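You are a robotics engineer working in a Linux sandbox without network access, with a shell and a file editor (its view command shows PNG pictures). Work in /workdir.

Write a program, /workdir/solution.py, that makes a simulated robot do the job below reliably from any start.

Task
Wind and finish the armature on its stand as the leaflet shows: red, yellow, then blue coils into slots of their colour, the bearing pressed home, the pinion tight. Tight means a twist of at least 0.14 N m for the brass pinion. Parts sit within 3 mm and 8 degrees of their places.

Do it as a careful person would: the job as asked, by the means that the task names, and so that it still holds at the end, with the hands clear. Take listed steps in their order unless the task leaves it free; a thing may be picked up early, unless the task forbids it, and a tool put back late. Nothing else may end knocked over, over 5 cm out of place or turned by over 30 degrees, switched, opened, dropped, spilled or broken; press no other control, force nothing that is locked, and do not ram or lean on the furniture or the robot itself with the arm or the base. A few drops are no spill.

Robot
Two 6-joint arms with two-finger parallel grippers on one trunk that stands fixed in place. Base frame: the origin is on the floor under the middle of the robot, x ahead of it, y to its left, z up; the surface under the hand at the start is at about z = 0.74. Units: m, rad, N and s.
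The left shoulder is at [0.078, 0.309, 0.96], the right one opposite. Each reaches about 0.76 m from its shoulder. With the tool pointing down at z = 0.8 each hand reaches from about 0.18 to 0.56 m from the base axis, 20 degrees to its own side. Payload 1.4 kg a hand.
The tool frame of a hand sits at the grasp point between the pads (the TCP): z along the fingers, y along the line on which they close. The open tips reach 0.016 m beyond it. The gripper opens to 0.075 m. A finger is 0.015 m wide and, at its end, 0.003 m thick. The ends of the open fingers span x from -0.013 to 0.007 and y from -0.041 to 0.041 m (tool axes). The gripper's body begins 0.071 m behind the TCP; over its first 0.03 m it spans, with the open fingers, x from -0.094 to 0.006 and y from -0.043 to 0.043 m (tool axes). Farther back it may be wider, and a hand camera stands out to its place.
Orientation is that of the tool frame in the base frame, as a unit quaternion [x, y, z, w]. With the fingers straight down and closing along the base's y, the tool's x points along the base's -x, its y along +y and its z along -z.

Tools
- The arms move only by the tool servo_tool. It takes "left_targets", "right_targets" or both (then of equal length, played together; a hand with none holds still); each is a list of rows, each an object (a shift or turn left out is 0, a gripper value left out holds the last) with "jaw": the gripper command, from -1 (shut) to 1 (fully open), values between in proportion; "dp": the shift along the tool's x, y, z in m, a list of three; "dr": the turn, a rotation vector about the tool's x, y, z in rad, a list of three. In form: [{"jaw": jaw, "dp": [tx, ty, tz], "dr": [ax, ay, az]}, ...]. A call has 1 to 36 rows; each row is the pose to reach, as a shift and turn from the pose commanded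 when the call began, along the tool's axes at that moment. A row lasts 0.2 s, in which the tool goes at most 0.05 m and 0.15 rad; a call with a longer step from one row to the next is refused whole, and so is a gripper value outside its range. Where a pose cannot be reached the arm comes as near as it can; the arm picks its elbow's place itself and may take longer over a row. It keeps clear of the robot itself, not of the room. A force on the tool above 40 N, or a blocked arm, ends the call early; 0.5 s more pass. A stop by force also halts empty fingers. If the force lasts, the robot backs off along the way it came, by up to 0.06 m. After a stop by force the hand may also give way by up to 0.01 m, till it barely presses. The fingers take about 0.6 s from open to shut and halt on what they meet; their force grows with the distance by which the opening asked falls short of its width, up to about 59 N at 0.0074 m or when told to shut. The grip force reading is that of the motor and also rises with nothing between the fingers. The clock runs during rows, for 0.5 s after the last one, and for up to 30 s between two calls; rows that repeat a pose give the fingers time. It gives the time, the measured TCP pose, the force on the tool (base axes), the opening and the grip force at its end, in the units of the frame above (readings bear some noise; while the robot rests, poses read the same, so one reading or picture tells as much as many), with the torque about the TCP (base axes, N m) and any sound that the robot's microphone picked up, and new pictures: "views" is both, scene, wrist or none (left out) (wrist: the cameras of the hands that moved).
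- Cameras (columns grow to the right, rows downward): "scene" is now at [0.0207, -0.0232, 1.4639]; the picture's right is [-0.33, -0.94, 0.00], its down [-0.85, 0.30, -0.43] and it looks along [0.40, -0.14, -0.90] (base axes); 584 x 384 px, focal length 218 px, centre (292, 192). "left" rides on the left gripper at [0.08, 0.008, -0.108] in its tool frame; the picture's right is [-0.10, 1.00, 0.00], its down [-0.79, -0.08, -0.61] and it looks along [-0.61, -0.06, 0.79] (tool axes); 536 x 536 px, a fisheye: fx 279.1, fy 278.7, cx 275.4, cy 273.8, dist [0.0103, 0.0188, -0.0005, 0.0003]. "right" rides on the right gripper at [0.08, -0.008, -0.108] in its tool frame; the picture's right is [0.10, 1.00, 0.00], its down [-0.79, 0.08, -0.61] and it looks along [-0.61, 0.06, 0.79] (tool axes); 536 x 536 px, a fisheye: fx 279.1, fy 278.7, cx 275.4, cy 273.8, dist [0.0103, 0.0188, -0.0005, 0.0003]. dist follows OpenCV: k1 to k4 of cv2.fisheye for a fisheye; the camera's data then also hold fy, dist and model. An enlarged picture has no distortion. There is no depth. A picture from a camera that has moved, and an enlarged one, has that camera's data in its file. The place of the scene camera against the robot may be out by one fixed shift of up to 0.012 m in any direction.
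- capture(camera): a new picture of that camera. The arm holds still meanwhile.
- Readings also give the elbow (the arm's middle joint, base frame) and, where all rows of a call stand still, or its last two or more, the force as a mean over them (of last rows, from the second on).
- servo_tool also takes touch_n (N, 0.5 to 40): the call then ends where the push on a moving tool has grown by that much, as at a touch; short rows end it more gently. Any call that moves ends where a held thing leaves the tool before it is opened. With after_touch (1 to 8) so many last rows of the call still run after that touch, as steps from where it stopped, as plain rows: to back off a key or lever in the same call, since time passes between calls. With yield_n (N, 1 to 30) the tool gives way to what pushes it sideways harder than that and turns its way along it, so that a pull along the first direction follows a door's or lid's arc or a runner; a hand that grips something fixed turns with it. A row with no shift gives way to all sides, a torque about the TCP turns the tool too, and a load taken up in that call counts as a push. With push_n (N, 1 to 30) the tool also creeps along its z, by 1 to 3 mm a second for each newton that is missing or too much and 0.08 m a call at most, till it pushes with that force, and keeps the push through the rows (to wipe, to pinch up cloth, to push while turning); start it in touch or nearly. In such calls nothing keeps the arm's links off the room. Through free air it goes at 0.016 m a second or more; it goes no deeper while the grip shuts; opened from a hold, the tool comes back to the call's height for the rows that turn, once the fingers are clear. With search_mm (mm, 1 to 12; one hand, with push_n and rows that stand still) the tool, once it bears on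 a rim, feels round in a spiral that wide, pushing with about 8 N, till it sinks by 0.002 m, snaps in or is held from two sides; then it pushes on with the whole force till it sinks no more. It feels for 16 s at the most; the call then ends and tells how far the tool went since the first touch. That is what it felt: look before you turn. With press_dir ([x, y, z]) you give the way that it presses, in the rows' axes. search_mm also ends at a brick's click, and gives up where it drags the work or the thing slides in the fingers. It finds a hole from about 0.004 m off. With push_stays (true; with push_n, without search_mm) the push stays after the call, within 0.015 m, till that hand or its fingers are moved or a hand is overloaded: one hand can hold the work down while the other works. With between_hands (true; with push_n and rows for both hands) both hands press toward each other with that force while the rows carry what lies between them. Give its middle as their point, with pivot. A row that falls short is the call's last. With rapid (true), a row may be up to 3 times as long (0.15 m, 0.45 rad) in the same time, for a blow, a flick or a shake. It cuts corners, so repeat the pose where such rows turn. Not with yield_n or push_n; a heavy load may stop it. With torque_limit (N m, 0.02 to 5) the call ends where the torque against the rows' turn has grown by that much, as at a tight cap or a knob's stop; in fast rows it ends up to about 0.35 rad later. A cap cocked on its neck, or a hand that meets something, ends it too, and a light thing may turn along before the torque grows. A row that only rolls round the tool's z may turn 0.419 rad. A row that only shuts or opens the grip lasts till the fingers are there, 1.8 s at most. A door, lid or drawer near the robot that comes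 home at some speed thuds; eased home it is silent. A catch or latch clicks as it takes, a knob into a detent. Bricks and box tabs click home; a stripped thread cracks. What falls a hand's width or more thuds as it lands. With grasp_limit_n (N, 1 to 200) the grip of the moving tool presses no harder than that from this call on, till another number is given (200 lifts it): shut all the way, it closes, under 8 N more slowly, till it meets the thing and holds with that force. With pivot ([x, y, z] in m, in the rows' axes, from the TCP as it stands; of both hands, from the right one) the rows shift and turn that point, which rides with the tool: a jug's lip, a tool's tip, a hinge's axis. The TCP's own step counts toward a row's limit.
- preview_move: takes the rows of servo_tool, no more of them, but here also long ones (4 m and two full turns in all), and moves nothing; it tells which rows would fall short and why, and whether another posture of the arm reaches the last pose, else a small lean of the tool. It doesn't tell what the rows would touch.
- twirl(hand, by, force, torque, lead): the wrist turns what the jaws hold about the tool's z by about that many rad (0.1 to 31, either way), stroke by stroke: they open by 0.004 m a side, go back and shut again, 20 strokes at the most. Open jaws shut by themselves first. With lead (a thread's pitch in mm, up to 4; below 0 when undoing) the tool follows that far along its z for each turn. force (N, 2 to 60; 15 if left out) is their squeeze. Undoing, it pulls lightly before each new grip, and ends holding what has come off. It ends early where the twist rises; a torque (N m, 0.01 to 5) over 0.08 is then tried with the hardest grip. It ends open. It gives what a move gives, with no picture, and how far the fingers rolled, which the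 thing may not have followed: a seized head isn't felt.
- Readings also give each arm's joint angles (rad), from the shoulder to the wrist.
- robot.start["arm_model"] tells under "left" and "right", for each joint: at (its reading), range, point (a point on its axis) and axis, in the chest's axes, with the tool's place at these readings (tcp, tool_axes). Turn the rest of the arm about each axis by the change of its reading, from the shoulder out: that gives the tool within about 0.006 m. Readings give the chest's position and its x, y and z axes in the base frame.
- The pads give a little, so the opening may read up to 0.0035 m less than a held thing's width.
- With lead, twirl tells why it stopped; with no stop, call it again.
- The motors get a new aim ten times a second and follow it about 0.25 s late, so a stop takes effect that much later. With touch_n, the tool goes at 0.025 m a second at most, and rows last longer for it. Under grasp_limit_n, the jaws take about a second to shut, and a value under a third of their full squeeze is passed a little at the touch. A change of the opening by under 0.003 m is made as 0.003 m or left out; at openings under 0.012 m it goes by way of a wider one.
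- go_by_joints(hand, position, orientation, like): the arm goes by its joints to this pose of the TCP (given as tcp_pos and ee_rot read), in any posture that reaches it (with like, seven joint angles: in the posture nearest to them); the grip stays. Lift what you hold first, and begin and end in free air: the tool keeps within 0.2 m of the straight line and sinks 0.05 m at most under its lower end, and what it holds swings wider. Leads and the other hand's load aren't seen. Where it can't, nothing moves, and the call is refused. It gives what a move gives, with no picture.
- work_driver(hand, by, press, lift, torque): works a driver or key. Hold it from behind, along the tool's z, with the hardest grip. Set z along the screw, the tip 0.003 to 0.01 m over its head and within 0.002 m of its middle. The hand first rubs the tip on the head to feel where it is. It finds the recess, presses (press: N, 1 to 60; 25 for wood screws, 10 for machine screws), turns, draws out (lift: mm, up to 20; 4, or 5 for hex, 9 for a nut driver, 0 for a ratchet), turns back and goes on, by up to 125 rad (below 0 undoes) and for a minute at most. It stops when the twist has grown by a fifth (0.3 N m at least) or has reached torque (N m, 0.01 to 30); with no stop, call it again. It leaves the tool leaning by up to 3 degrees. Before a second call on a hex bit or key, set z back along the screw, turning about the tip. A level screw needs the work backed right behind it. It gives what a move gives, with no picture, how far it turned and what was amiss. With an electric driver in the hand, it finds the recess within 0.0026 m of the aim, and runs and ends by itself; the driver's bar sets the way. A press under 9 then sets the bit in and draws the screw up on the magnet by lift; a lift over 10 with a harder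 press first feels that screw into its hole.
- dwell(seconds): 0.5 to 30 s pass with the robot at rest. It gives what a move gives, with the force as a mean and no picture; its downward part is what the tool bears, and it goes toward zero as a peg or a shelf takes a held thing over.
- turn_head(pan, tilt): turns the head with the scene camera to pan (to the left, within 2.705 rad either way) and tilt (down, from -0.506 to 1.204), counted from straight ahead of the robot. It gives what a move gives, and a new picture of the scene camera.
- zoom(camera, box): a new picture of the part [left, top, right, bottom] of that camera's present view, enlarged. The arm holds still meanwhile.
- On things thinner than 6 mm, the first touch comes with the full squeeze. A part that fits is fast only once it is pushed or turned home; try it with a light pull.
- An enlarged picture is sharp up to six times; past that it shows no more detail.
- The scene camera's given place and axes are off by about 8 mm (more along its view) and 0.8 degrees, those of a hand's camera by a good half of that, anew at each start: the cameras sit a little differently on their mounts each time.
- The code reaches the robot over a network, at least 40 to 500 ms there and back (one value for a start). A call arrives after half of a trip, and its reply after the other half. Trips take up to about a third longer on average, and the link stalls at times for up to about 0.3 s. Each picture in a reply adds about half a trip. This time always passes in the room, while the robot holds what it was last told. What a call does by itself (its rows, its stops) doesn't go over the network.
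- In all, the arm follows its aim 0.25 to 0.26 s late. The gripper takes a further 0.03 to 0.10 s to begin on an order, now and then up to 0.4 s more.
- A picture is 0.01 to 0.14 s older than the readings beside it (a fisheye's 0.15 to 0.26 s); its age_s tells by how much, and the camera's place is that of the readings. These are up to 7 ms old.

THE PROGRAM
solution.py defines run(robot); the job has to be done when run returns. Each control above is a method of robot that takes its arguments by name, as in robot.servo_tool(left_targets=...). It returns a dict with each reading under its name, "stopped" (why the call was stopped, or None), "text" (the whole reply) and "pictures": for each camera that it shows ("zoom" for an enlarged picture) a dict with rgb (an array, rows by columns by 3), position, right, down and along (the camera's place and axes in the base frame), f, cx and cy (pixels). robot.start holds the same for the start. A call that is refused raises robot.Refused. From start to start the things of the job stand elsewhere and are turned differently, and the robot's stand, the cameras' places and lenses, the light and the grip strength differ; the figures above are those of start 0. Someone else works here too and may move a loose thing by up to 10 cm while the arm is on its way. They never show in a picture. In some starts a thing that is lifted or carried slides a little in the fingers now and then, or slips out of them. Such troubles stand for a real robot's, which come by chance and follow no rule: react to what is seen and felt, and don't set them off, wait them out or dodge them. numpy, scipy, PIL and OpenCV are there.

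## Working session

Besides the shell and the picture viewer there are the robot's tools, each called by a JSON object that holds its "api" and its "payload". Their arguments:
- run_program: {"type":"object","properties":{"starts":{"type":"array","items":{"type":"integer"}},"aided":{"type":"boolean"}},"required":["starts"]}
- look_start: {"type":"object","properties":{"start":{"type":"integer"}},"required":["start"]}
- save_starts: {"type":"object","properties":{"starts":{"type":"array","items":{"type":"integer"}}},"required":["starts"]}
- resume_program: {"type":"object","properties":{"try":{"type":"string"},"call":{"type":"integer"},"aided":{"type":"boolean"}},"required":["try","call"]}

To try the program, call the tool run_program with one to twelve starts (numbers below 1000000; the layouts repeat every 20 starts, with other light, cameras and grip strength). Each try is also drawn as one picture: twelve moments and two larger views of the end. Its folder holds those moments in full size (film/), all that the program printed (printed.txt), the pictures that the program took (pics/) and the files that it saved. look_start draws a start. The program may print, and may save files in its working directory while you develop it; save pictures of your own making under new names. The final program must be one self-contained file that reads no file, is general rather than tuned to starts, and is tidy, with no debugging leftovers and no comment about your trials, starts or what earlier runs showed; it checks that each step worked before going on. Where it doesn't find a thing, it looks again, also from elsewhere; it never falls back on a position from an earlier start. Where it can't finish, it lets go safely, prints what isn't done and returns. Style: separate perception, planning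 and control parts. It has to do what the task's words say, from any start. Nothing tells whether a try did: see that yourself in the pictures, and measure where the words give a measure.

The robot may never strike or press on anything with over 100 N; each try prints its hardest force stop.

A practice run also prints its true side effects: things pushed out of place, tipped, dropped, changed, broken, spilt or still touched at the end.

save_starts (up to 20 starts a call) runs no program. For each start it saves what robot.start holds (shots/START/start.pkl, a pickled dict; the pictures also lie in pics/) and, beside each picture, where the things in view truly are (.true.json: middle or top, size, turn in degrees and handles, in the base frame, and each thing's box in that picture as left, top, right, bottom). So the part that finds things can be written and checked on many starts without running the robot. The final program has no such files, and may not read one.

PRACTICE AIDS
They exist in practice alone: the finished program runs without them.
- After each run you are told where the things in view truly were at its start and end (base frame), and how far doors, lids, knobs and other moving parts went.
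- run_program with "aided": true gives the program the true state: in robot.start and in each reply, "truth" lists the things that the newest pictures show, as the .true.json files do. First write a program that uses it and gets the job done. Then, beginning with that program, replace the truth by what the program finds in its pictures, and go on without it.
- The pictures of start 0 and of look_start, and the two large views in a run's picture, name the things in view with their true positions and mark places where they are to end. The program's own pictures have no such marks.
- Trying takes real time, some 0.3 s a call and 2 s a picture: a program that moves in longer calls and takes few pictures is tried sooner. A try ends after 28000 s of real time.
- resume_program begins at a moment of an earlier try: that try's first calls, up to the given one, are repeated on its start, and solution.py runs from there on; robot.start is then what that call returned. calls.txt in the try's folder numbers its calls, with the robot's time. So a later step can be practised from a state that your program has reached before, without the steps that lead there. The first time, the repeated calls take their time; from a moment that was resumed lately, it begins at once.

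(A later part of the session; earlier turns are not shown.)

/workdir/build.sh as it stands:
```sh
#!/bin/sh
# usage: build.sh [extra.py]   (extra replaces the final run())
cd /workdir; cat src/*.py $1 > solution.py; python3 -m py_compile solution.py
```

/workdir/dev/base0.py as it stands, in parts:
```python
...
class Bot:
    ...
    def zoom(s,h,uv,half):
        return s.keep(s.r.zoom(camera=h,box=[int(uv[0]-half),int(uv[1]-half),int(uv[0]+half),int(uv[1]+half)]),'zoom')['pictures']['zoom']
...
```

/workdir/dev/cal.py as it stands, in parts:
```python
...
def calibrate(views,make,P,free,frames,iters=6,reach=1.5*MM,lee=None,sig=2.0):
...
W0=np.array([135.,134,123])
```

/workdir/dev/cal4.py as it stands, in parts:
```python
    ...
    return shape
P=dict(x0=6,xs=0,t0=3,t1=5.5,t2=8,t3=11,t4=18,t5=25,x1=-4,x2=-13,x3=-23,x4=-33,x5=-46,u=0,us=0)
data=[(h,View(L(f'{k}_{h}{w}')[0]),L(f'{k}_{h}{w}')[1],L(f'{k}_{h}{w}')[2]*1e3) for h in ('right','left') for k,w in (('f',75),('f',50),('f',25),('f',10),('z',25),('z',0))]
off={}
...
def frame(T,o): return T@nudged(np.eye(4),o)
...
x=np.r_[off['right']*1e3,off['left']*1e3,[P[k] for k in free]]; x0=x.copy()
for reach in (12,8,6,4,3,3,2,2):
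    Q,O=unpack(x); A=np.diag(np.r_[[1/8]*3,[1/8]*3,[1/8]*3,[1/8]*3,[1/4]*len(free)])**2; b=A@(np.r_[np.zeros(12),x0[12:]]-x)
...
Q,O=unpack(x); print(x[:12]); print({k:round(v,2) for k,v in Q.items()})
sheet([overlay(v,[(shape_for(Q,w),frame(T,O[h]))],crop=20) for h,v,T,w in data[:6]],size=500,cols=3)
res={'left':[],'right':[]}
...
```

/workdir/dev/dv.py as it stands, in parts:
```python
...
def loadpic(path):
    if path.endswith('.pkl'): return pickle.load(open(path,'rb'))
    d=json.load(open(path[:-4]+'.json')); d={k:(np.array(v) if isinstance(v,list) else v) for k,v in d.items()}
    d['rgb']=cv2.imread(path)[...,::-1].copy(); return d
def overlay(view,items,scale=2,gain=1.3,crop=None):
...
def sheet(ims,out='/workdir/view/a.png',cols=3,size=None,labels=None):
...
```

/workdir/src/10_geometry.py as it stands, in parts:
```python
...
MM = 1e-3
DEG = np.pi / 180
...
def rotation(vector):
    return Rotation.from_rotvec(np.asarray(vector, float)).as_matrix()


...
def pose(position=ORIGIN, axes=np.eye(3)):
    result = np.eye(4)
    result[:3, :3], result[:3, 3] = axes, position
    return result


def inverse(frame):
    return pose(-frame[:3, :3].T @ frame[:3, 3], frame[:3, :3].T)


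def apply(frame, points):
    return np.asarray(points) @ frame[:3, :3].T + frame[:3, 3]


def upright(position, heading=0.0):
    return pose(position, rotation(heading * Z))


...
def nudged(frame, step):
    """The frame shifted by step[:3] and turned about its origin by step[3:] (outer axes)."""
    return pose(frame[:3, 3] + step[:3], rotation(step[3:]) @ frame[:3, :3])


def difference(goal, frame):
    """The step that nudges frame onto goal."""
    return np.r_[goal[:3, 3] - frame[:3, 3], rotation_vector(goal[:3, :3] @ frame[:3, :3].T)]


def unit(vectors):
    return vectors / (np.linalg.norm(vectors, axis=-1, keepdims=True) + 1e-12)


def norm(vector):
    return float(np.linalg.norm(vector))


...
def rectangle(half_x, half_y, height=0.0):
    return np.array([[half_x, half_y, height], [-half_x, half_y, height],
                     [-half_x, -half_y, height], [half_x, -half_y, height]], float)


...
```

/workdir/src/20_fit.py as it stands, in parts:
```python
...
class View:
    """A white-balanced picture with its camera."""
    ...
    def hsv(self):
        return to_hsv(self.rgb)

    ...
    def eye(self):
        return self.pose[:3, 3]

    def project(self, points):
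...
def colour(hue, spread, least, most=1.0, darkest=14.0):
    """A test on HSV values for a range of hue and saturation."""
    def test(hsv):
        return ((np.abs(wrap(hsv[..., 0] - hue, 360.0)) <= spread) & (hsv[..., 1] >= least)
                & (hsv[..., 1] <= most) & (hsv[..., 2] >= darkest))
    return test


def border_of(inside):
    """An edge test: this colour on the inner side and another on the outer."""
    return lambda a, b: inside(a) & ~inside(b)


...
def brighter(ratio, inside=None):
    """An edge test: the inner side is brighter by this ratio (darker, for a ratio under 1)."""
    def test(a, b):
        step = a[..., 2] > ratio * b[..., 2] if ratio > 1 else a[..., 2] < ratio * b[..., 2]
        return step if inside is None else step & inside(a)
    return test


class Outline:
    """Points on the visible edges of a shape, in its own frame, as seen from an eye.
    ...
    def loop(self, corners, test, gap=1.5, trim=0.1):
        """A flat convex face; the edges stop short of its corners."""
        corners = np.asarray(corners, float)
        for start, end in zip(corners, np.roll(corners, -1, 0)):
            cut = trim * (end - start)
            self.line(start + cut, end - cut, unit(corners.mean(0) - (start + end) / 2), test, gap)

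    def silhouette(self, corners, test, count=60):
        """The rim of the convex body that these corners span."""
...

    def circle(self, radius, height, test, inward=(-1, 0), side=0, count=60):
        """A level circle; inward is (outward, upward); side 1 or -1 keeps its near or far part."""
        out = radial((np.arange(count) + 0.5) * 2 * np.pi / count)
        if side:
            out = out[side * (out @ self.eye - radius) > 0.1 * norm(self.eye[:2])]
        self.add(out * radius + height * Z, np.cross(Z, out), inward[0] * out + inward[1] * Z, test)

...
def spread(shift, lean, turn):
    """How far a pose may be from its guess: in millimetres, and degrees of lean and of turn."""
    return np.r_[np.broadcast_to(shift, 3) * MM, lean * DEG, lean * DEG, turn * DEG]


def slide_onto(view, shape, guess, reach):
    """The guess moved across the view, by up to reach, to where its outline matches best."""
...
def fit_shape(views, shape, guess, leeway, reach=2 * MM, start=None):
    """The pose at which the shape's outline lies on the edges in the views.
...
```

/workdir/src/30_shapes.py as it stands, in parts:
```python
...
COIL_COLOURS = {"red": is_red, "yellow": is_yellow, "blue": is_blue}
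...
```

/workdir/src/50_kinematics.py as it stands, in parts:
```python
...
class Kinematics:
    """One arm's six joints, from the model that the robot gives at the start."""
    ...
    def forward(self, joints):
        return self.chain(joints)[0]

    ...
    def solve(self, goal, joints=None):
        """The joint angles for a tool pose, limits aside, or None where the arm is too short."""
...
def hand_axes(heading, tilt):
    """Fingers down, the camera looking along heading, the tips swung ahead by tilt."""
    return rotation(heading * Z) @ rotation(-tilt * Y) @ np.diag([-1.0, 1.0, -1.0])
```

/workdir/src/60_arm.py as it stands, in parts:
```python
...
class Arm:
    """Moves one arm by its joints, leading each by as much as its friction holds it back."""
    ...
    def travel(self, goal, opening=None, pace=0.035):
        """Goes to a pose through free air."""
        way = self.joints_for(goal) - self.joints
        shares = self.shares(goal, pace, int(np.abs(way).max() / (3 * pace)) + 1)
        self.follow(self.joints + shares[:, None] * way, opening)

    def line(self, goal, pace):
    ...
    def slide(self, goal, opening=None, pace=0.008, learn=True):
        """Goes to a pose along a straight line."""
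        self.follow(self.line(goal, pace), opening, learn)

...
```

View /workdir/view/a.png

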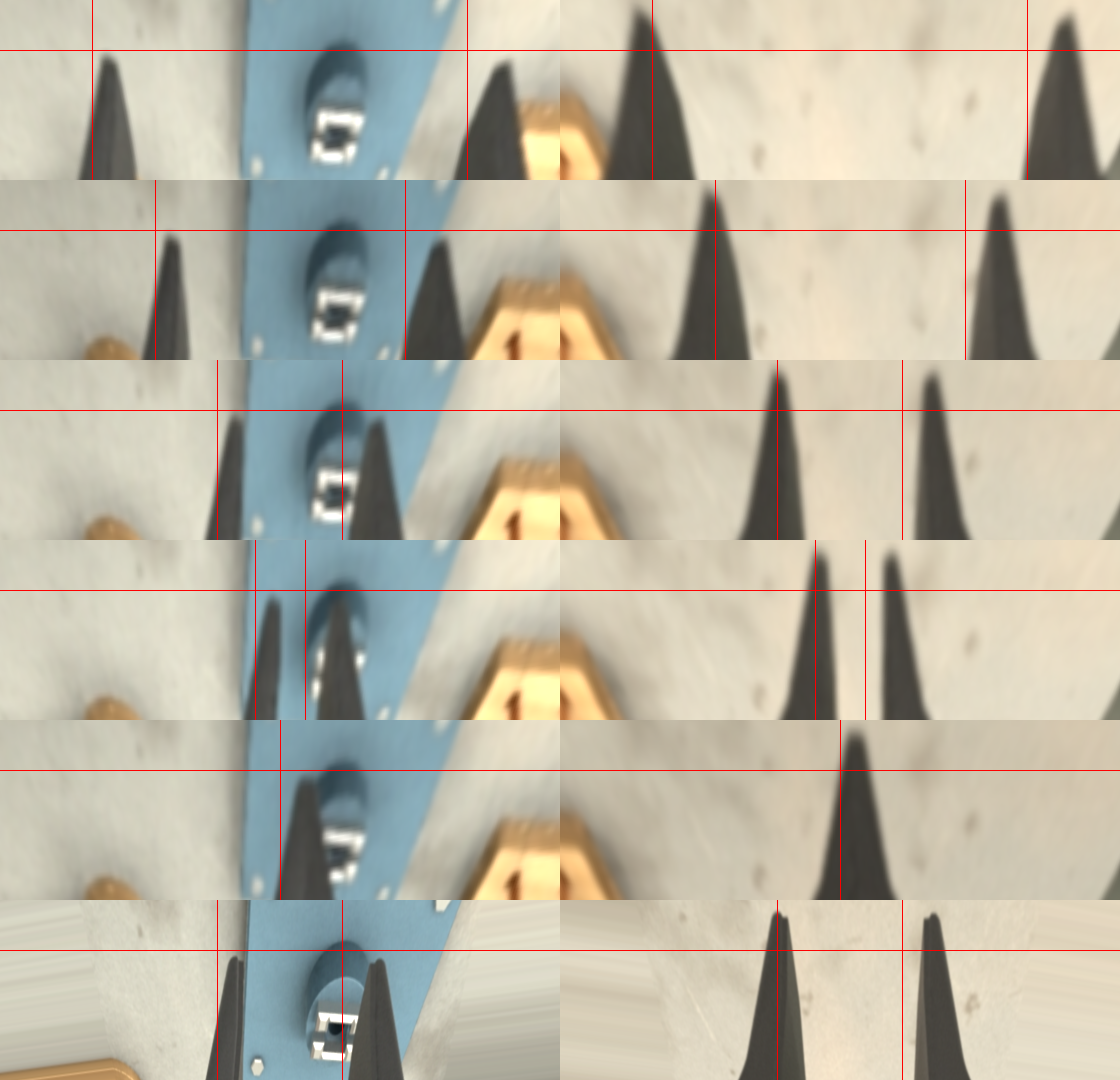

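```bash
cd /workdir; python3 - <<'E'
s=open('dev/cal4.py').read()
s=s.replace("P=dict(x0=6,xs=0,t0=3,t1=5.5,t2=8,t3=11,t4=18,t5=25,x1=-4,x2=-13,x3=-23,x4=-33,x5=-46,u=0,us=0)","P=dict(x0=6,xs=0,t0=2.7,t1=4.3,t2=5.8,t3=7.3,t4=11.5,t5=16.5,x1=-5,x2=-14,x3=-24,x4=-34,x5=-46,u=0,us=0)")
s=s.replace("for reach in (12,8,6,4,3,3,2,2):","off['right'][:3]=[0.0,0.005,-0.002]; off['left'][:3]=[0.005,0.003,0.0]\nx[:3]=off['right'][:3]*1e3; x[6:9]=off['left'][:3]*1e3\nfor reach in (16,16,12,12,8,8,6,6,4,4,3,3,2,2):")
s=s.replace("(('f',75),('f',50),('f',25),('f',10),('z',25),('z',0))","(('f',75),('f',50),('f',25),('f',10),('z',25))").replace("in data[:6]]","in data[:3]+data[4:6]+data[9:]]")
open('dev/cal4.py','w').write(s)
E
python3 dev/cal4.py
```

```text
right 0.7511365627598219 [-0.     0.005 -0.001  0.     0.     0.   ]
left 0.5621626779707855 [0.005 0.003 0.003 0.    0.    0.   ]
[  0.864   4.872  -2.307 -14.086  -1.01    1.768   5.942   3.348  -2.635  -2.966   4.227   7.275]
{'x0': 6, 'xs': 0, 't0': np.float64(2.94), 't1': np.float64(4.63), 't2': np.float64(6.22), 't3': np.float64(7.66), 't4': np.float64(11.78), 't5': np.float64(16.77), 'x1': np.float64(-1.49), 'x2': np.float64(-15.39), 'x3': np.float64(-24.2), 'x4': np.float64(-31.75), 'x5': np.float64(-41.94), 'u': np.float64(-0.26), 'us': np.float64(0.05)}
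left [-0.85   0.212  0.122 -0.008 -0.189  0.033  0.943] [3.974 2.985 5.537 0.303 0.207 0.218 0.033] 0.868421052631579
[ 5.93   3.367 -2.813 -0.114  0.025  0.209  0.934]
right [ 0.578  0.423 -0.924  0.019 -0.177  0.035  0.936] [2.784 3.073 4.384 0.289 0.225 0.233 0.099] 0.5263157894736842
[ 0.734  4.773 -2.124 -0.679 -0.186  0.099  0.967]
```

View /workdir/view/a.png

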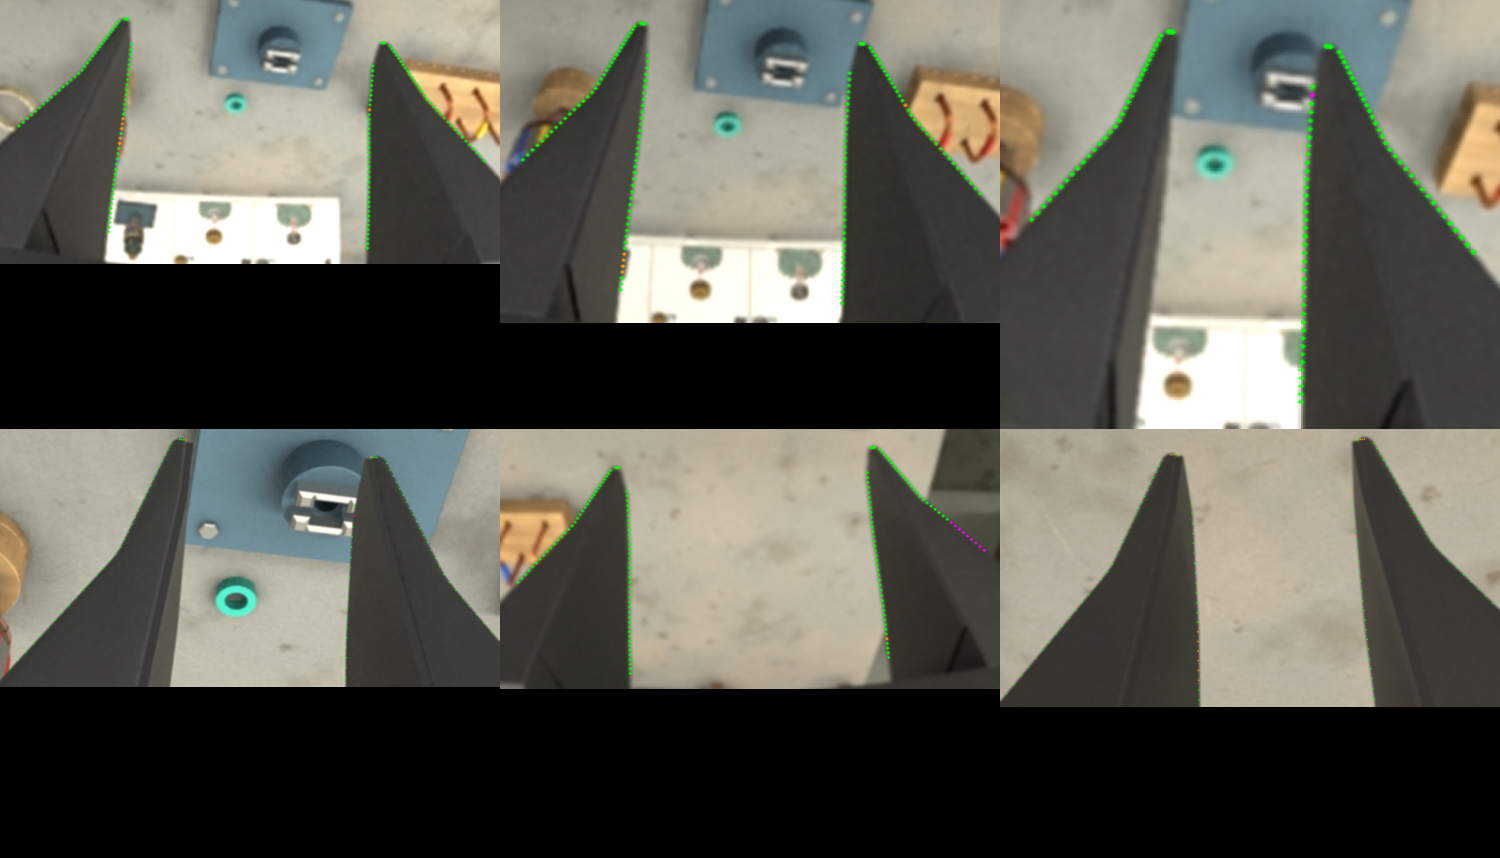

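```bash
cd /workdir; cat >> src/30_shapes.py <<'E'
FINGER_EDGE = brighter(0.72)


def fingers_shape(opening, eye):
    """Both fingers at this opening, in the tool's frame."""
    outline, half = Outline(eye), opening / MM / 2
    for side in (-1, 1):
        outer = [(6, side * (half + y), z) for y, z in ((2.94, 14.5), (7.66, -12), (11.78, -22), (16.77, -34))]
        inner = [(x, side * (half + y), z) for x, y, z in ((-4, -0.2, 13), (-15.4, 0.2, 5), (-24.2, 0.7, -5), (-41.9, 1.8, -27))]
        for corners, inward in ((outer, -side * Y), (inner, side * Y)):
            for start, end in zip(corners, corners[1:]):
                outline.line(start, end, inward, FINGER_EDGE)
        outline.line((5.5, side * (half + 0.9), 16), (5.5, side * (half + 2.1), 16), -Z, FINGER_EDGE, 0.3)
    return outline


E
cat > dev/e6.py <<'E'
import pickle
def run(robot):
    L=Arm(robot,'left')
    def shot(name,point,half):
        p=robot.capture(camera='left')['pictures']['left']; u=View(p).project(np.array(point))
        z=robot.zoom(camera='left',box=[int(u[0]-half),int(u[1]-half),int(u[0]+half),int(u[1]+half)])['pictures']['zoom']
        pickle.dump(z,open(name+'.pkl','wb')); pickle.dump(p,open(name+'f.pkl','wb'))
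    for k,(pos,h,t,y) in enumerate([([0.495,0.26,0.83],-90,30,0.248),([0.495,0.26,0.83],-60,10,0.248),([0.47,0.248,0.83],0,20,0.248),([0.47,0.164,0.83],0,35,0.164),([0.48,0.10,0.825],-45,30,0.08),([0.48,0.05,0.82],0,20,0.038),([0.495,0.235,0.83],85,25,0.248),([0.495,0.15,0.83],80,5,0.164),([0.495,0.09,0.82],-90,20,0.08),([0.495,0.13,0.825],-90,20,0.122)]):
        L.travel(pose(np.array(pos)+0.03*Z,hand_axes(h*DEG,t*DEG)),75*MM); L.slide(pose(pos,hand_axes(h*DEG,t*DEG)))
        shot(f'coil{k}',[0.495,y,0.777],70)
        L.slide(pose(np.array(pos)+0.03*Z,hand_axes(h*DEG,t*DEG)))
E
./build.sh dev/e6.py
```

```text
(no output)
```

{"api": "run_program", "payload": {"starts": [0]}}

```text
start 0: the program ran to its end; ended at 112 s after 51 calls; force stops 0; side effects: none; picture: runs/009_start0/film.png
truly, at the start (base frame, m): unwound core middle [0.53, -0.26, 0.828], turned -70.0 degrees; red sleeved coil middle [0.495, 0.038, 0.768], turned 0.0 degrees; red sleeved coil middle [0.495, 0.08, 0.768], turned 0.0 degrees; yellow sleeved coil middle [0.495, 0.122, 0.772], turned 0.0 degrees; yellow sleeved coil middle [0.495, 0.164, 0.772], turned 0.0 degrees; blue sleeved coil middle [0.495, 0.206, 0.776], turned 0.0 degrees; blue sleeved coil middle [0.495, 0.248, 0.776], turned 0.0 degrees; binding band middle [0.587, -0.376, 0.746], turned -82.0 degrees; shaft collar middle [0.541, -0.127, 0.744], turned -74.0 degrees; cooling fan middle [0.365, -0.255, 0.745], turned -73.0 degrees; ball bearing middle [0.405, -0.44, 0.744], turned -118.0 degrees; brass pinion middle [0.394, -0.352, 0.749], turned -117.0 degrees
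truly, at the end (base frame, m): unwound core middle [0.53, -0.26, 0.828], turned -70.0 degrees; red sleeved coil middle [0.495, 0.038, 0.768], turned 0.0 degrees; red sleeved coil middle [0.495, 0.08, 0.768], turned 0.0 degrees; yellow sleeved coil middle [0.495, 0.122, 0.772], turned 0.0 degrees; yellow sleeved coil middle [0.495, 0.164, 0.772], turned 0.0 degrees; blue sleeved coil middle [0.495, 0.206, 0.776], turned 0.0 degrees; blue sleeved coil middle [0.495, 0.248, 0.776], turned 0.0 degrees; binding band middle [0.587, -0.376, 0.746], turned -82.0 degrees; shaft collar middle [0.541, -0.127, 0.744], turned -74.0 degrees; cooling fan middle [0.365, -0.255, 0.745], turned -73.0 degrees; ball bearing middle [0.405, -0.44, 0.744], turned -118.0 degrees; brass pinion middle [0.394, -0.352, 0.749], turned -117.0 degrees; leaflet middle [0.801, -0.17, 0.873], turned -84.0 degrees; large white wire reel middle [0.885, 0.32, 0.905], turned -40.0 degrees
```

```bash
cd /workdir; cat > dev/t.py <<'E'
exec(open('/workdir/dev/dv.py').read())
sheet([np.clip(loadpic(f'runs/009_start0/coil{k}.pkl')['rgb']*1.4,0,255).astype(np.uint8) for k in (0,1,2,4,5,6,7,8,9)],cols=3)
E
python3 dev/t.py
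```

```text
(no output)
```

View /workdir/view/a.png

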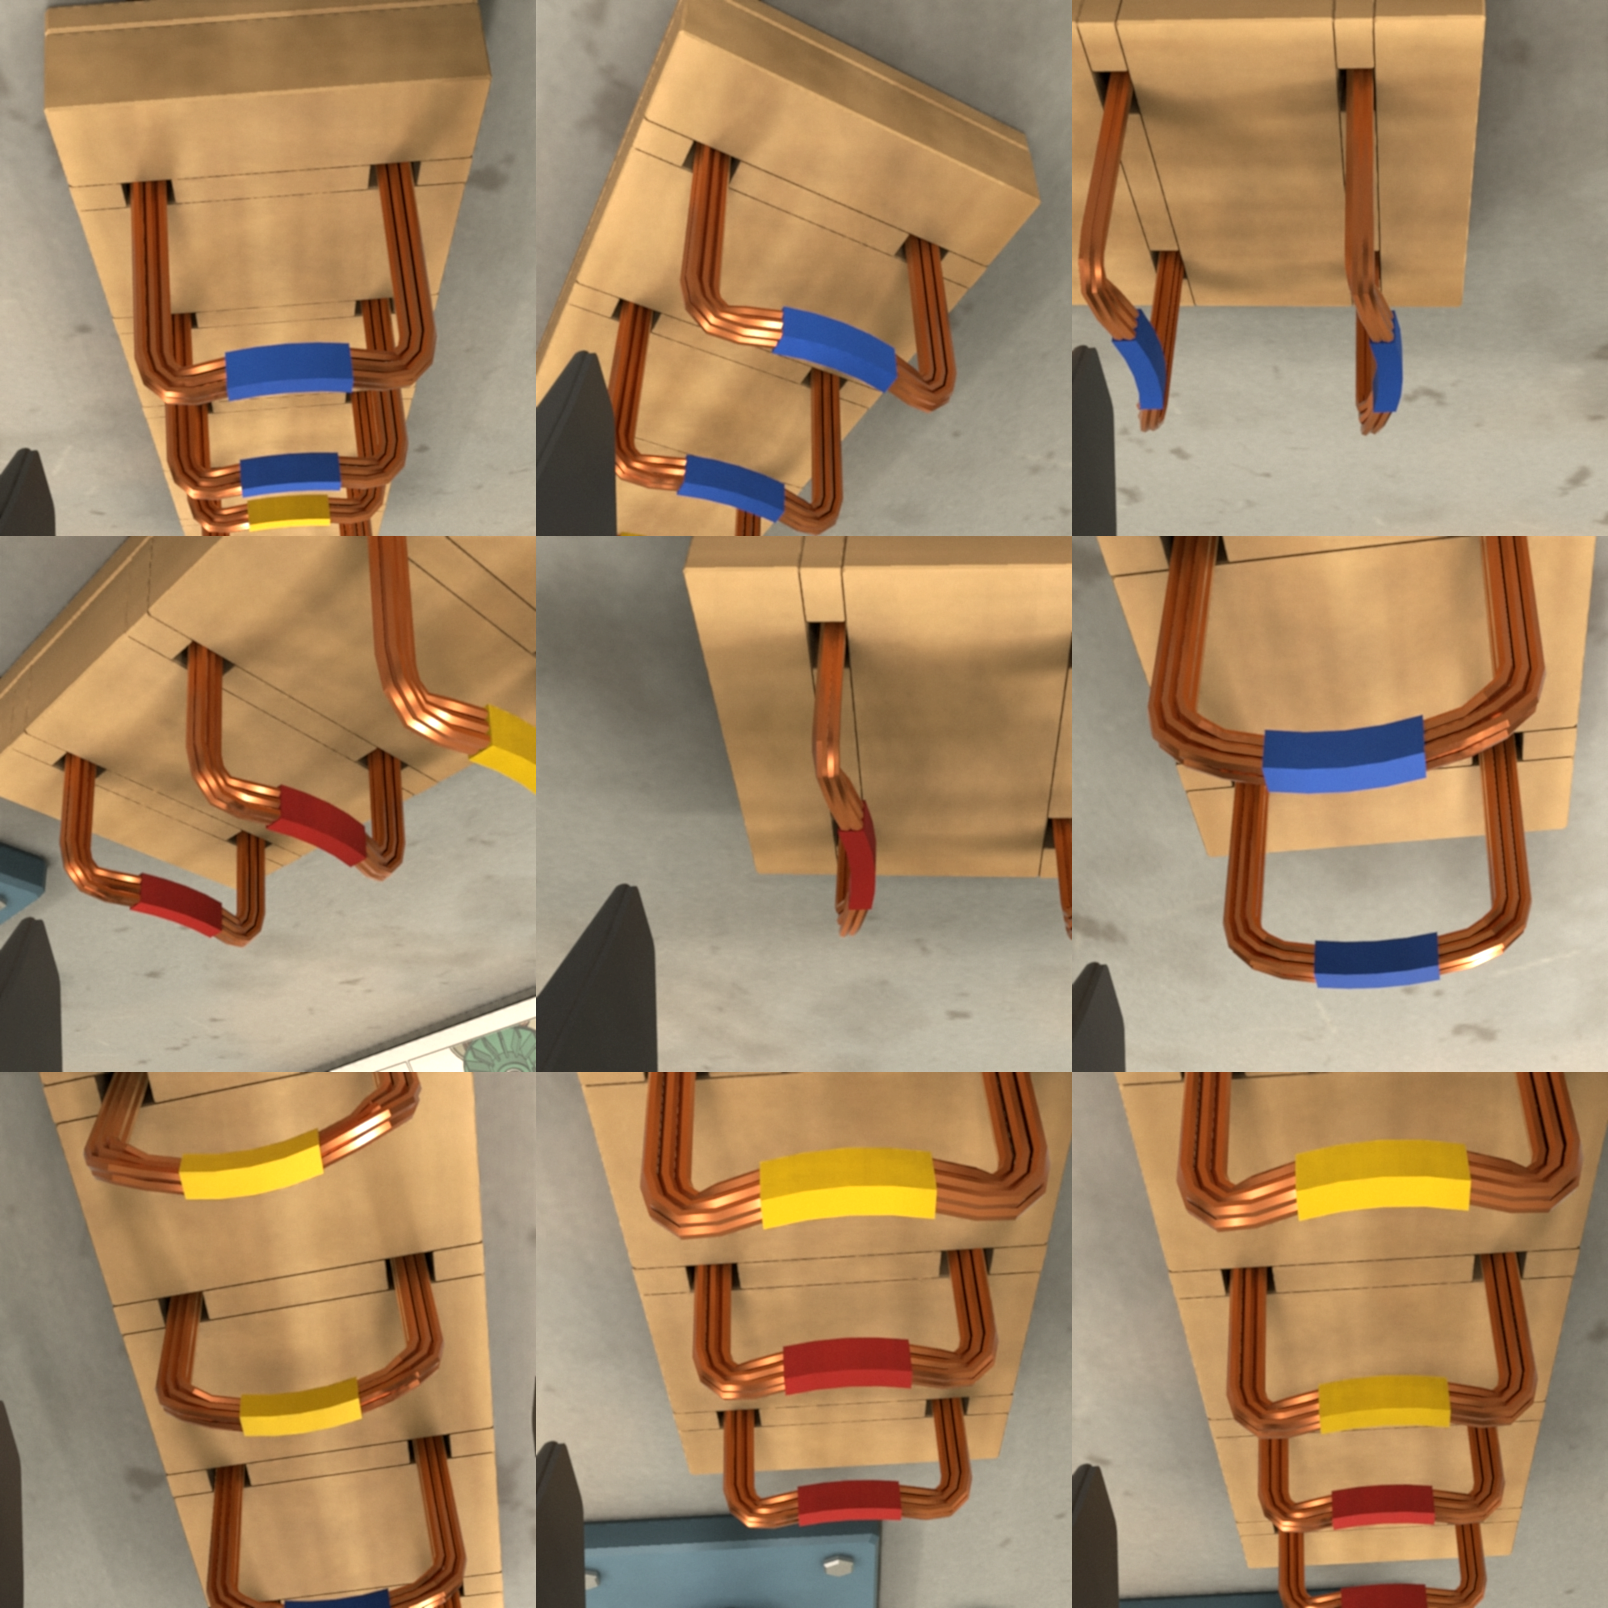

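```bash
cd /workdir; python3 - <<'E'
s=open('src/20_fit.py').read()
s=s.replace('''    def circle(self, radius''','''    def sweep(self, sections, test, gap=1.5):
        """The two rims of a bar that runs through these cross-sections."""
        for first, second in zip(sections, sections[1:]):
            way = second.mean(0) - first.mean(0)
            across = np.cross(way, first.mean(0) - self.eye)
            if norm(across) > 0.3 * norm(way) * norm(first.mean(0) - self.eye):
                for side in (unit(across), -unit(across)):
                    outmost = ((first + second) @ side).argmax()
                    self.line(first[outmost], second[outmost], -side, test, gap)

    def circle(self, radius''')
open('src/20_fit.py','w').write(s)
E
cat > dev/cal5.py <<'E'
exec(open('/workdir/dev/cal.py').read())
is_copper=colour(19,9,0.5); is_wood=colour(36,8,0.3,0.68)
CE=border_of(is_copper); WE=border_of(is_wood); SE={k:border_of(c) for k,c in COIL_COLOURS.items()}
HOLE=lambda a,b: is_wood(b)&(a[...,2]<0.55*b[...,2])&~is_copper(a)
def coil(o,P,name,H,F,low):
    a,b,s,rc,r=P['a'],P['b'],P['s'],P['rc'],0.9
    def sec(c,n,a,b,r,m=Y):
        t=np.arange(16)*np.pi/8+np.pi/16; u=np.sign(np.cos(t))*(a-r)+r*np.cos(t); v=np.sign(np.sin(t))*(b-r)+r*np.sin(t)
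        return apply(F,c+u[:,None]*np.array(n)+v[:,None]*m)
    zc=H-P['sa']
    for sx in (-1,1):
        secs=[sec(np.array([sx*s,0,low]),[sx,0,0],a,b,r)]
        for t,y in ((0,0),(30,P['ya']),(60,P['yb']),(90,P['yc'])):
            n=np.array([sx*np.cos(t*DEG),0,np.sin(t*DEG)]); secs.append(sec(np.array([sx*(s-rc),y,zc-rc])+rc*n,n,a,b,r))
        secs.append(sec(np.array([sx*(P['sl']+1),P['yd'],zc]),Z,a,b,r)); o.sweep(secs,CE)
    xs=np.linspace(-1,1,5)
    secs=[sec(np.array([x*P['sl'],P['y0']-P['k']*x*x,zc]),Z,P['sa'],P['sb'],0,unit(np.array([2*P['k']*x/P['sl'],1,0]))) for x in xs]
    o.sweep(secs,SE[name],1.2)
    for sx,c in ((-1,secs[0]),(1,secs[-1])):
        c=c[[0,4,8,12]]; mid=c.mean(0)
        for p,q in zip(c,np.roll(c,-1,0)):
            if unit((p+q)/2-mid)@unit(o.eye-mid)>0.3 and abs(unit(o.eye-mid)[0])<0.6: o.line(p+0.15*(q-p),q-0.15*(q-p),-sx*X,SE[name],1.0)
NAMES=['red','red','yellow','yellow','blue','blue']
def make(P):
    def shape(eye):
        o=Outline(eye)
        for k,n in enumerate(NAMES):
            y=-105+42*k
            if norm(o.eye-[0,y,30])<215: 
                coil(o,P,n,P['H']+8*(k//2),pose([0,y+P['dy'],6],rotation(-P['tilt']*DEG*X)),P['top']-4)
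                for sx in (-1,1): o.loop(rectangle(P['hx'],P['hy'],P['top'])+[sx*P['s'],y,0],HOLE,1.0,0.03)
        o.silhouette(np.vstack([rectangle(P['wx'],P['wy'],z) for z in (0,P['top'])]),WE,260)
        return o
    return shape
P=dict(a=3.1,b=1.6,s=22.2,rc=5.5,sa=3.3,sb=2.1,sl=9.5,ya=0.05,yb=0.5,yc=1.5,yd=3.8,y0=5.3,k=1.2,H=45,tilt=2,dy=0,top=20,hx=4.5,hy=2.8,wx=35,wy=126)
if __name__=='__main__':
    views=[View(loadpic(f'runs/009_start0/coil{i}.pkl'),W0) for i in range(10)]+[View(loadpic(f),W0) for f in ('runs/004_start0/pics/026_zoom.png','runs/004_start0/pics/031_zoom.png','runs/004_start0/pics/032_zoom.png','runs/003_start0/pics/016_zoom.png','runs/003_start0/pics/017_zoom.png')]
    v=views[0]
    for u in ((150,280),(165,300),(270,270),(270,60),(290,370),(128,188),(480,400)): print(u,v.hsv[u[1],u[0]])
    fr=[]
    for v in views:
        best=None
        for dz in (-0.008,0,0.008):
            g,s=slide_onto(v,make(P),upright([0.495,0.143,0.74+dz]),0.018); f=fit_shape([v],make(P),g,spread(20,6,6),5*MM); f=fit_shape([v],make(P),f.pose,spread(20,6,6),3*MM)
            if best is None or f.share>best.share: best=f
        print('%.2f'%best.share,end=' '); fr.append(best.pose)
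    fr=calibrate(views,make,P,[k for k in P if k not in ('H',)],fr,8,2*MM)
    sheet([overlay(v,[(make(P),f)],crop=20) for v,f in list(zip(views,fr))[:12]],size=400,cols=4)
    pickle.dump((P,fr),open('dev/rackfr.pkl','wb'))
E
time python3 dev/cal5.py
```

```text
(150, 280) [20.752  0.726 94.371]
(165, 300) [21.12   0.73  95.552]
(270, 270) [ 30.06    0.432 138.346]
(270, 60) [ 31.171   0.478 108.888]
(290, 370) [221.915   0.724 106.85 ]
(128, 188) [18.619  0.973 13.577]
(480, 400) [ 28.476   0.077 116.275]
0.34 0.48 0.32 0.28 0.35 0.42 0.49 0.45 0.43 0.40 0.41 0.26 0.28 0.88 0.84 {'a': '2.99+-0.00', 'b': '1.78+-0.00', 's': '22.23+-0.00', 'rc': '7.05+-0.01', 'sa': '3.38+-0.01', 'sb': '1.94+-0.01', 'sl': '9.92+-0.01', 'ya': '-0.01+-0.02', 'yb': '0.26+-0.02', 'yc': '1.64+-0.02', 'yd': '2.96+-0.02', 'y0': '4.40+-0.01', 'k': '0.99+-0.01', 'tilt': '2.36+-0.03', 'dy': '-0.22+-0.02', 'top': '22.05+-0.02', 'hx': '4.50+-0.01', 'hy': '3.31+-0.01', 'wx': '35.89+-0.01', 'wy': '125.65+-0.01'}
[489.623 148.931 724.718] [ 4.647  0.979 -3.37 ] 0.60 [0.039 0.083 0.083] [0.044 0.042 0.021]
[487.393 152.118 730.608] [ 4.994  1.566 -3.232] 0.76 [0.05  0.044 0.094] [0.039 0.038 0.029]
[483.684 150.369 726.826] [ 5.457  1.659 -1.212] 0.40 [0.122 0.058 0.109] [0.055 0.081 0.053]
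[490.814 152.32  733.682] [ 5.695  0.92  -0.001] 0.39 [0.104 0.045 0.064] [0.056 0.072 0.046]
[498.826 151.241 739.002] [ 5.067 -0.273 -1.124] 0.63 [0.101 0.093 0.105] [0.033 0.059 0.037]
[495.183 148.987 750.437] [ 5.112  0.42  -2.409] 0.60 [0.163 0.041 0.234] [0.07  0.112 0.06 ]
[481.068 141.559 734.926] [ 4.516  2.482 -3.573] 0.72 [0.056 0.066 0.071] [0.035 0.044 0.032]
[486.685 140.106 738.976] [ 4.199  1.442 -3.76 ] 0.72 [0.032 0.076 0.071] [0.055 0.049 0.022]
[505.288 148.708 743.548] [ 4.691 -0.544 -2.842] 0.74 [0.038 0.063 0.071] [0.026 0.043 0.023]
[502.269 149.144 739.587] [ 4.796 -0.181 -3.04 ] 0.68 [0.029 0.062 0.055] [0.026 0.043 0.021]
[485.451 148.697 721.029] [ 4.607  1.509 -3.282] 0.62 [0.045 0.116 0.111] [0.049 0.056 0.023]
[481.777 149.942 741.751] [ 4.859  6.091 -3.681] 0.68 [0.234 0.275 0.421] [0.433 0.552 0.176]
[484.742 162.42  739.176] [ 4.898  0.943 -3.741] 0.85 [ 3.475 19.886  5.719] [0.665 9.429 0.81 ]
[501.138 136.486 728.997] [ 0.066 -2.053 -0.559] 0.88 [ 8.608  0.504 13.058] [0.529 4.743 0.3  ]
[487.72  130.725 749.663] [-0.545  3.907 -0.955] 0.85 [3.489 2.387 5.452] [0.753 1.332 0.425]
real	0m35.434s
user	0m34.939s
sys	0m0.523s
```

View /workdir/view/a.png

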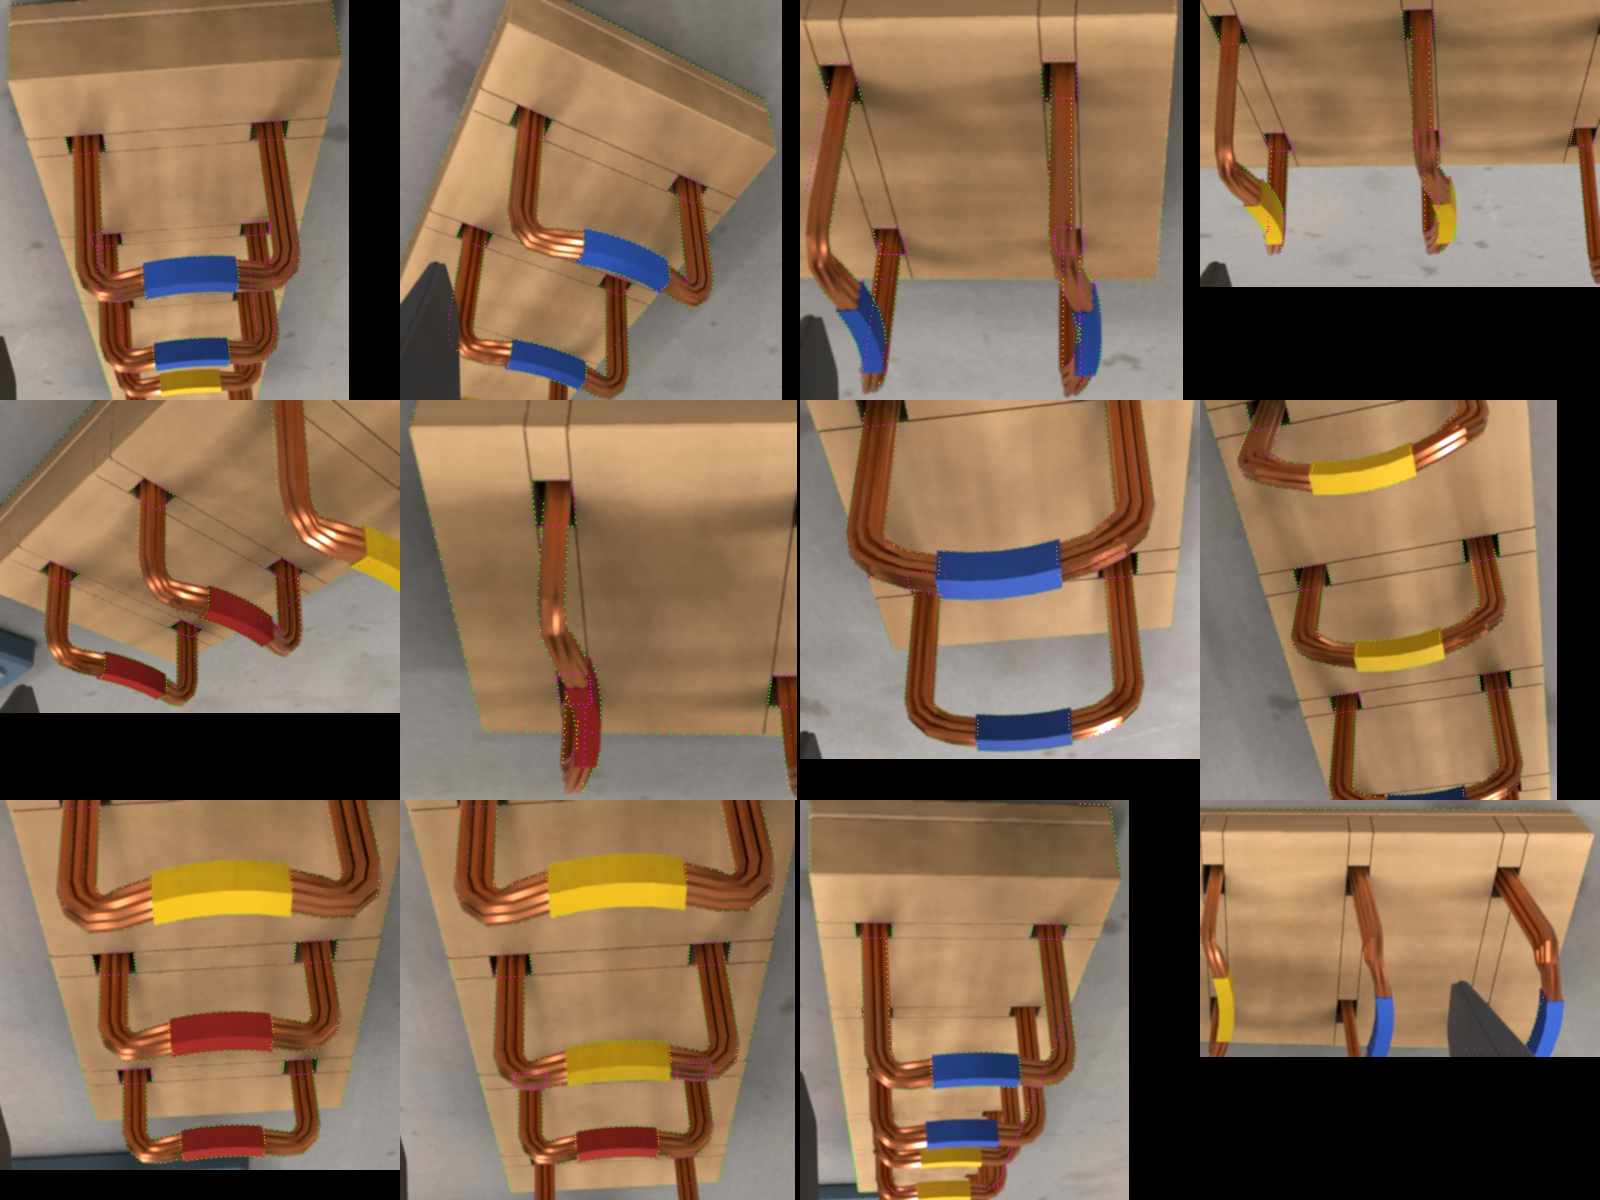

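```bash
cd /workdir; cat > dev/an9.py <<'E'
exec(open('/workdir/dev/dv.py').read())
from scipy.optimize import least_squares
st=pickle.load(open('shots/0/start.pkl','rb'))
def tool_of(h,v):
    T0=pose(st[h+'_tcp_pos'],Rotation.from_quat(st[h+'_ee_rot']).as_matrix()); M=inverse(T0)@View(st['pictures'][h]).pose
    return v.pose@inverse(M)
P,fr=pickle.load(open('dev/rackfr.pkl','rb'))
views=[View(loadpic(f'runs/009_start0/coil{i}.pkl')) for i in range(10)]+[View(loadpic('runs/004_start0/pics/026_zoom.png'))]
obsL=[(tool_of('left',v),f,upright([0.495,0.143,0.74])) for v,f in zip(views,fr)]
cf=pickle.load(open('dev/corefr.pkl','rb')); cv=[View(loadpic(f'runs/005_start0/core{i}.pkl')) for i in (0,1,2,3,5)]+[View(loadpic(f)) for f in ('runs/004_start0/pics/020_zoom.png','runs/004_start0/pics/012_zoom.png')]
obsR=[(tool_of('right',v),f,upright([0.53,-0.26,0.842],20*DEG)) for v,f in zip(cv,cf)]
for n in ['stand%d'%i for i in range(4)]:
    v=View(loadpic(f'runs/005_start0/{n}.pkl'),np.array([135.,134,123])); g,s=slide_onto(v,stand_shape,upright([0.45,-0.1,0.74]),0.025); f=fit_shape([v],stand_shape,g,spread(20,6,6),6*MM); f=fit_shape([v],stand_shape,f.pose,spread(20,6,6),3*MM); print(f.share)
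    obsR.append((tool_of('right',v),f.pose,upright([0.45,-0.1,0.74])))
for h,obs,m in (('left',obsL,[5.94,3.35,-2.6,-3,4.2,7.3]),('right',obsR,[0.86,4.87,-2.3,-14,-1,1.8])):
    K=Kinematics(st,h); Mo=nudged(np.eye(4),np.array(m)*1e-3)
    Q=[K.solve(T) for T,_,_ in obs]
    def res(x):
        out=[]
        for q,(T,f,true) in zip(Q,obs):
            rel=inverse(T@Mo)@f
            Tt=K.forward(q+x[:6]*1e-3); est=nudged(Tt,np.r_[x[6:9]*1e-3,0,0,0])@rel
            piv=pose(apply(inverse(true),Tt[:3,3]+0.04*Tt[:3,2]))
            d=difference(est@piv,true@piv); out.append(np.r_[d[:3]*1e3,np.degrees(d[3:])*4])
        return np.r_[np.ravel(out),x[6:]/sig]
    for sig in (0.01,10):
        r=least_squares(res,np.zeros(9)); print(h,r.x); R=r.fun[:-3].reshape(-1,6)/[1,1,1,4,4,4]; print(R.std(0))
    print(np.round(R,1))
E
python3 dev/an9.py
```

```text
0.890625
0.8006230529595015
0.7371794871794872
0.6105263157894737
left [-39.12  -40.888  70.714 -65.318 -75.737  18.624  -0.001   0.001   0.   ]
[2.881 2.525 1.762 0.284 0.274 0.378]
left [-21.361   4.232  11.764 -54.908 -74.014  34.488  -9.032  11.083   4.263]
[0.661 1.459 1.308 0.228 0.156 0.375]
[[-0.9 -0.3 -1.5  0.2  0.1 -0.3]
 [-0.  -0.3 -1.3  0.   0.3 -0.2]
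 [-0.6  0.9 -0.6  0.2 -0.2  0.7]
 [ 0.9  1.3  0.8  0.1 -0.   0.7]
 [ 0.7 -1.2  0.9 -0.3 -0.  -0. ]
 [ 0.5 -0.3  2.9 -0.5  0.4 -0.3]
 [-0.2  3.3 -0.1  0.   0.1 -0.1]
 [ 0.2  1.1  0.  -0.3  0.  -0.2]
 [ 0.6 -1.9  0.8 -0.3  0.1 -0.2]
 [ 0.2 -1.7 -0.  -0.2  0.1 -0.2]
 [-1.2 -0.9 -1.9  0.1  0.2 -0.4]]
right [  8.909 -10.694  21.628 -16.414   7.657 -43.311  -0.     -0.      0.   ]
[1.896 1.071 1.854 0.355 0.252 0.183]
right [ 15.226   3.146   8.668 -17.615   9.126 -37.702  -2.735  -3.56    2.016]
[1.206 1.178 1.535 0.405 0.248 0.172]
[[-1.6 -1.2 -2.1 -0.4  0.6  0. ]
 [ 0.7 -1.1 -1.3 -0.4 -0.   0.1]
 [-0.1  1.3 -0.5 -0.1 -0.1 -0.1]
 [-0.6  0.1 -0.1  0.3  0.2 -0. ]
 [-0.8  0.1 -0.1  0.3 -0.  -0.1]
 [-1.2 -0.9 -2.3 -0.3  0.6  0.1]
 [-1.4 -0.6 -0.7  0.4  0.  -0.1]
 [ 1.9 -0.8  0.9  0.2 -0.3  0.1]
 [ 1.1  2.9  1.3  0.7 -0.   0.5]
 [-0.   0.8  2.5 -0.2  0.2  0.3]
 [ 2.  -0.5  2.2  0.8  0.  -0.1]]
```

```bash
cd /workdir; cat > dev/t.py <<'E'
exec(open('/workdir/dev/dv.py').read())
N=['collar0','collar1','fan0','fan1','fan2','pinion0','pinion1','pinion2','bearing0','bearing1','bearing2','band0','band1']
ims=[]
for n in N:
    im=np.clip(View(loadpic(f'runs/005_start0/{n}.pkl'),np.array([135.,134,123])).rgb*1.4,0,255).astype(np.uint8)
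    ims.append(im)
sheet(ims,cols=4,size=400,labels=N)
E
python3 dev/t.py
```

```text
(no output)
```

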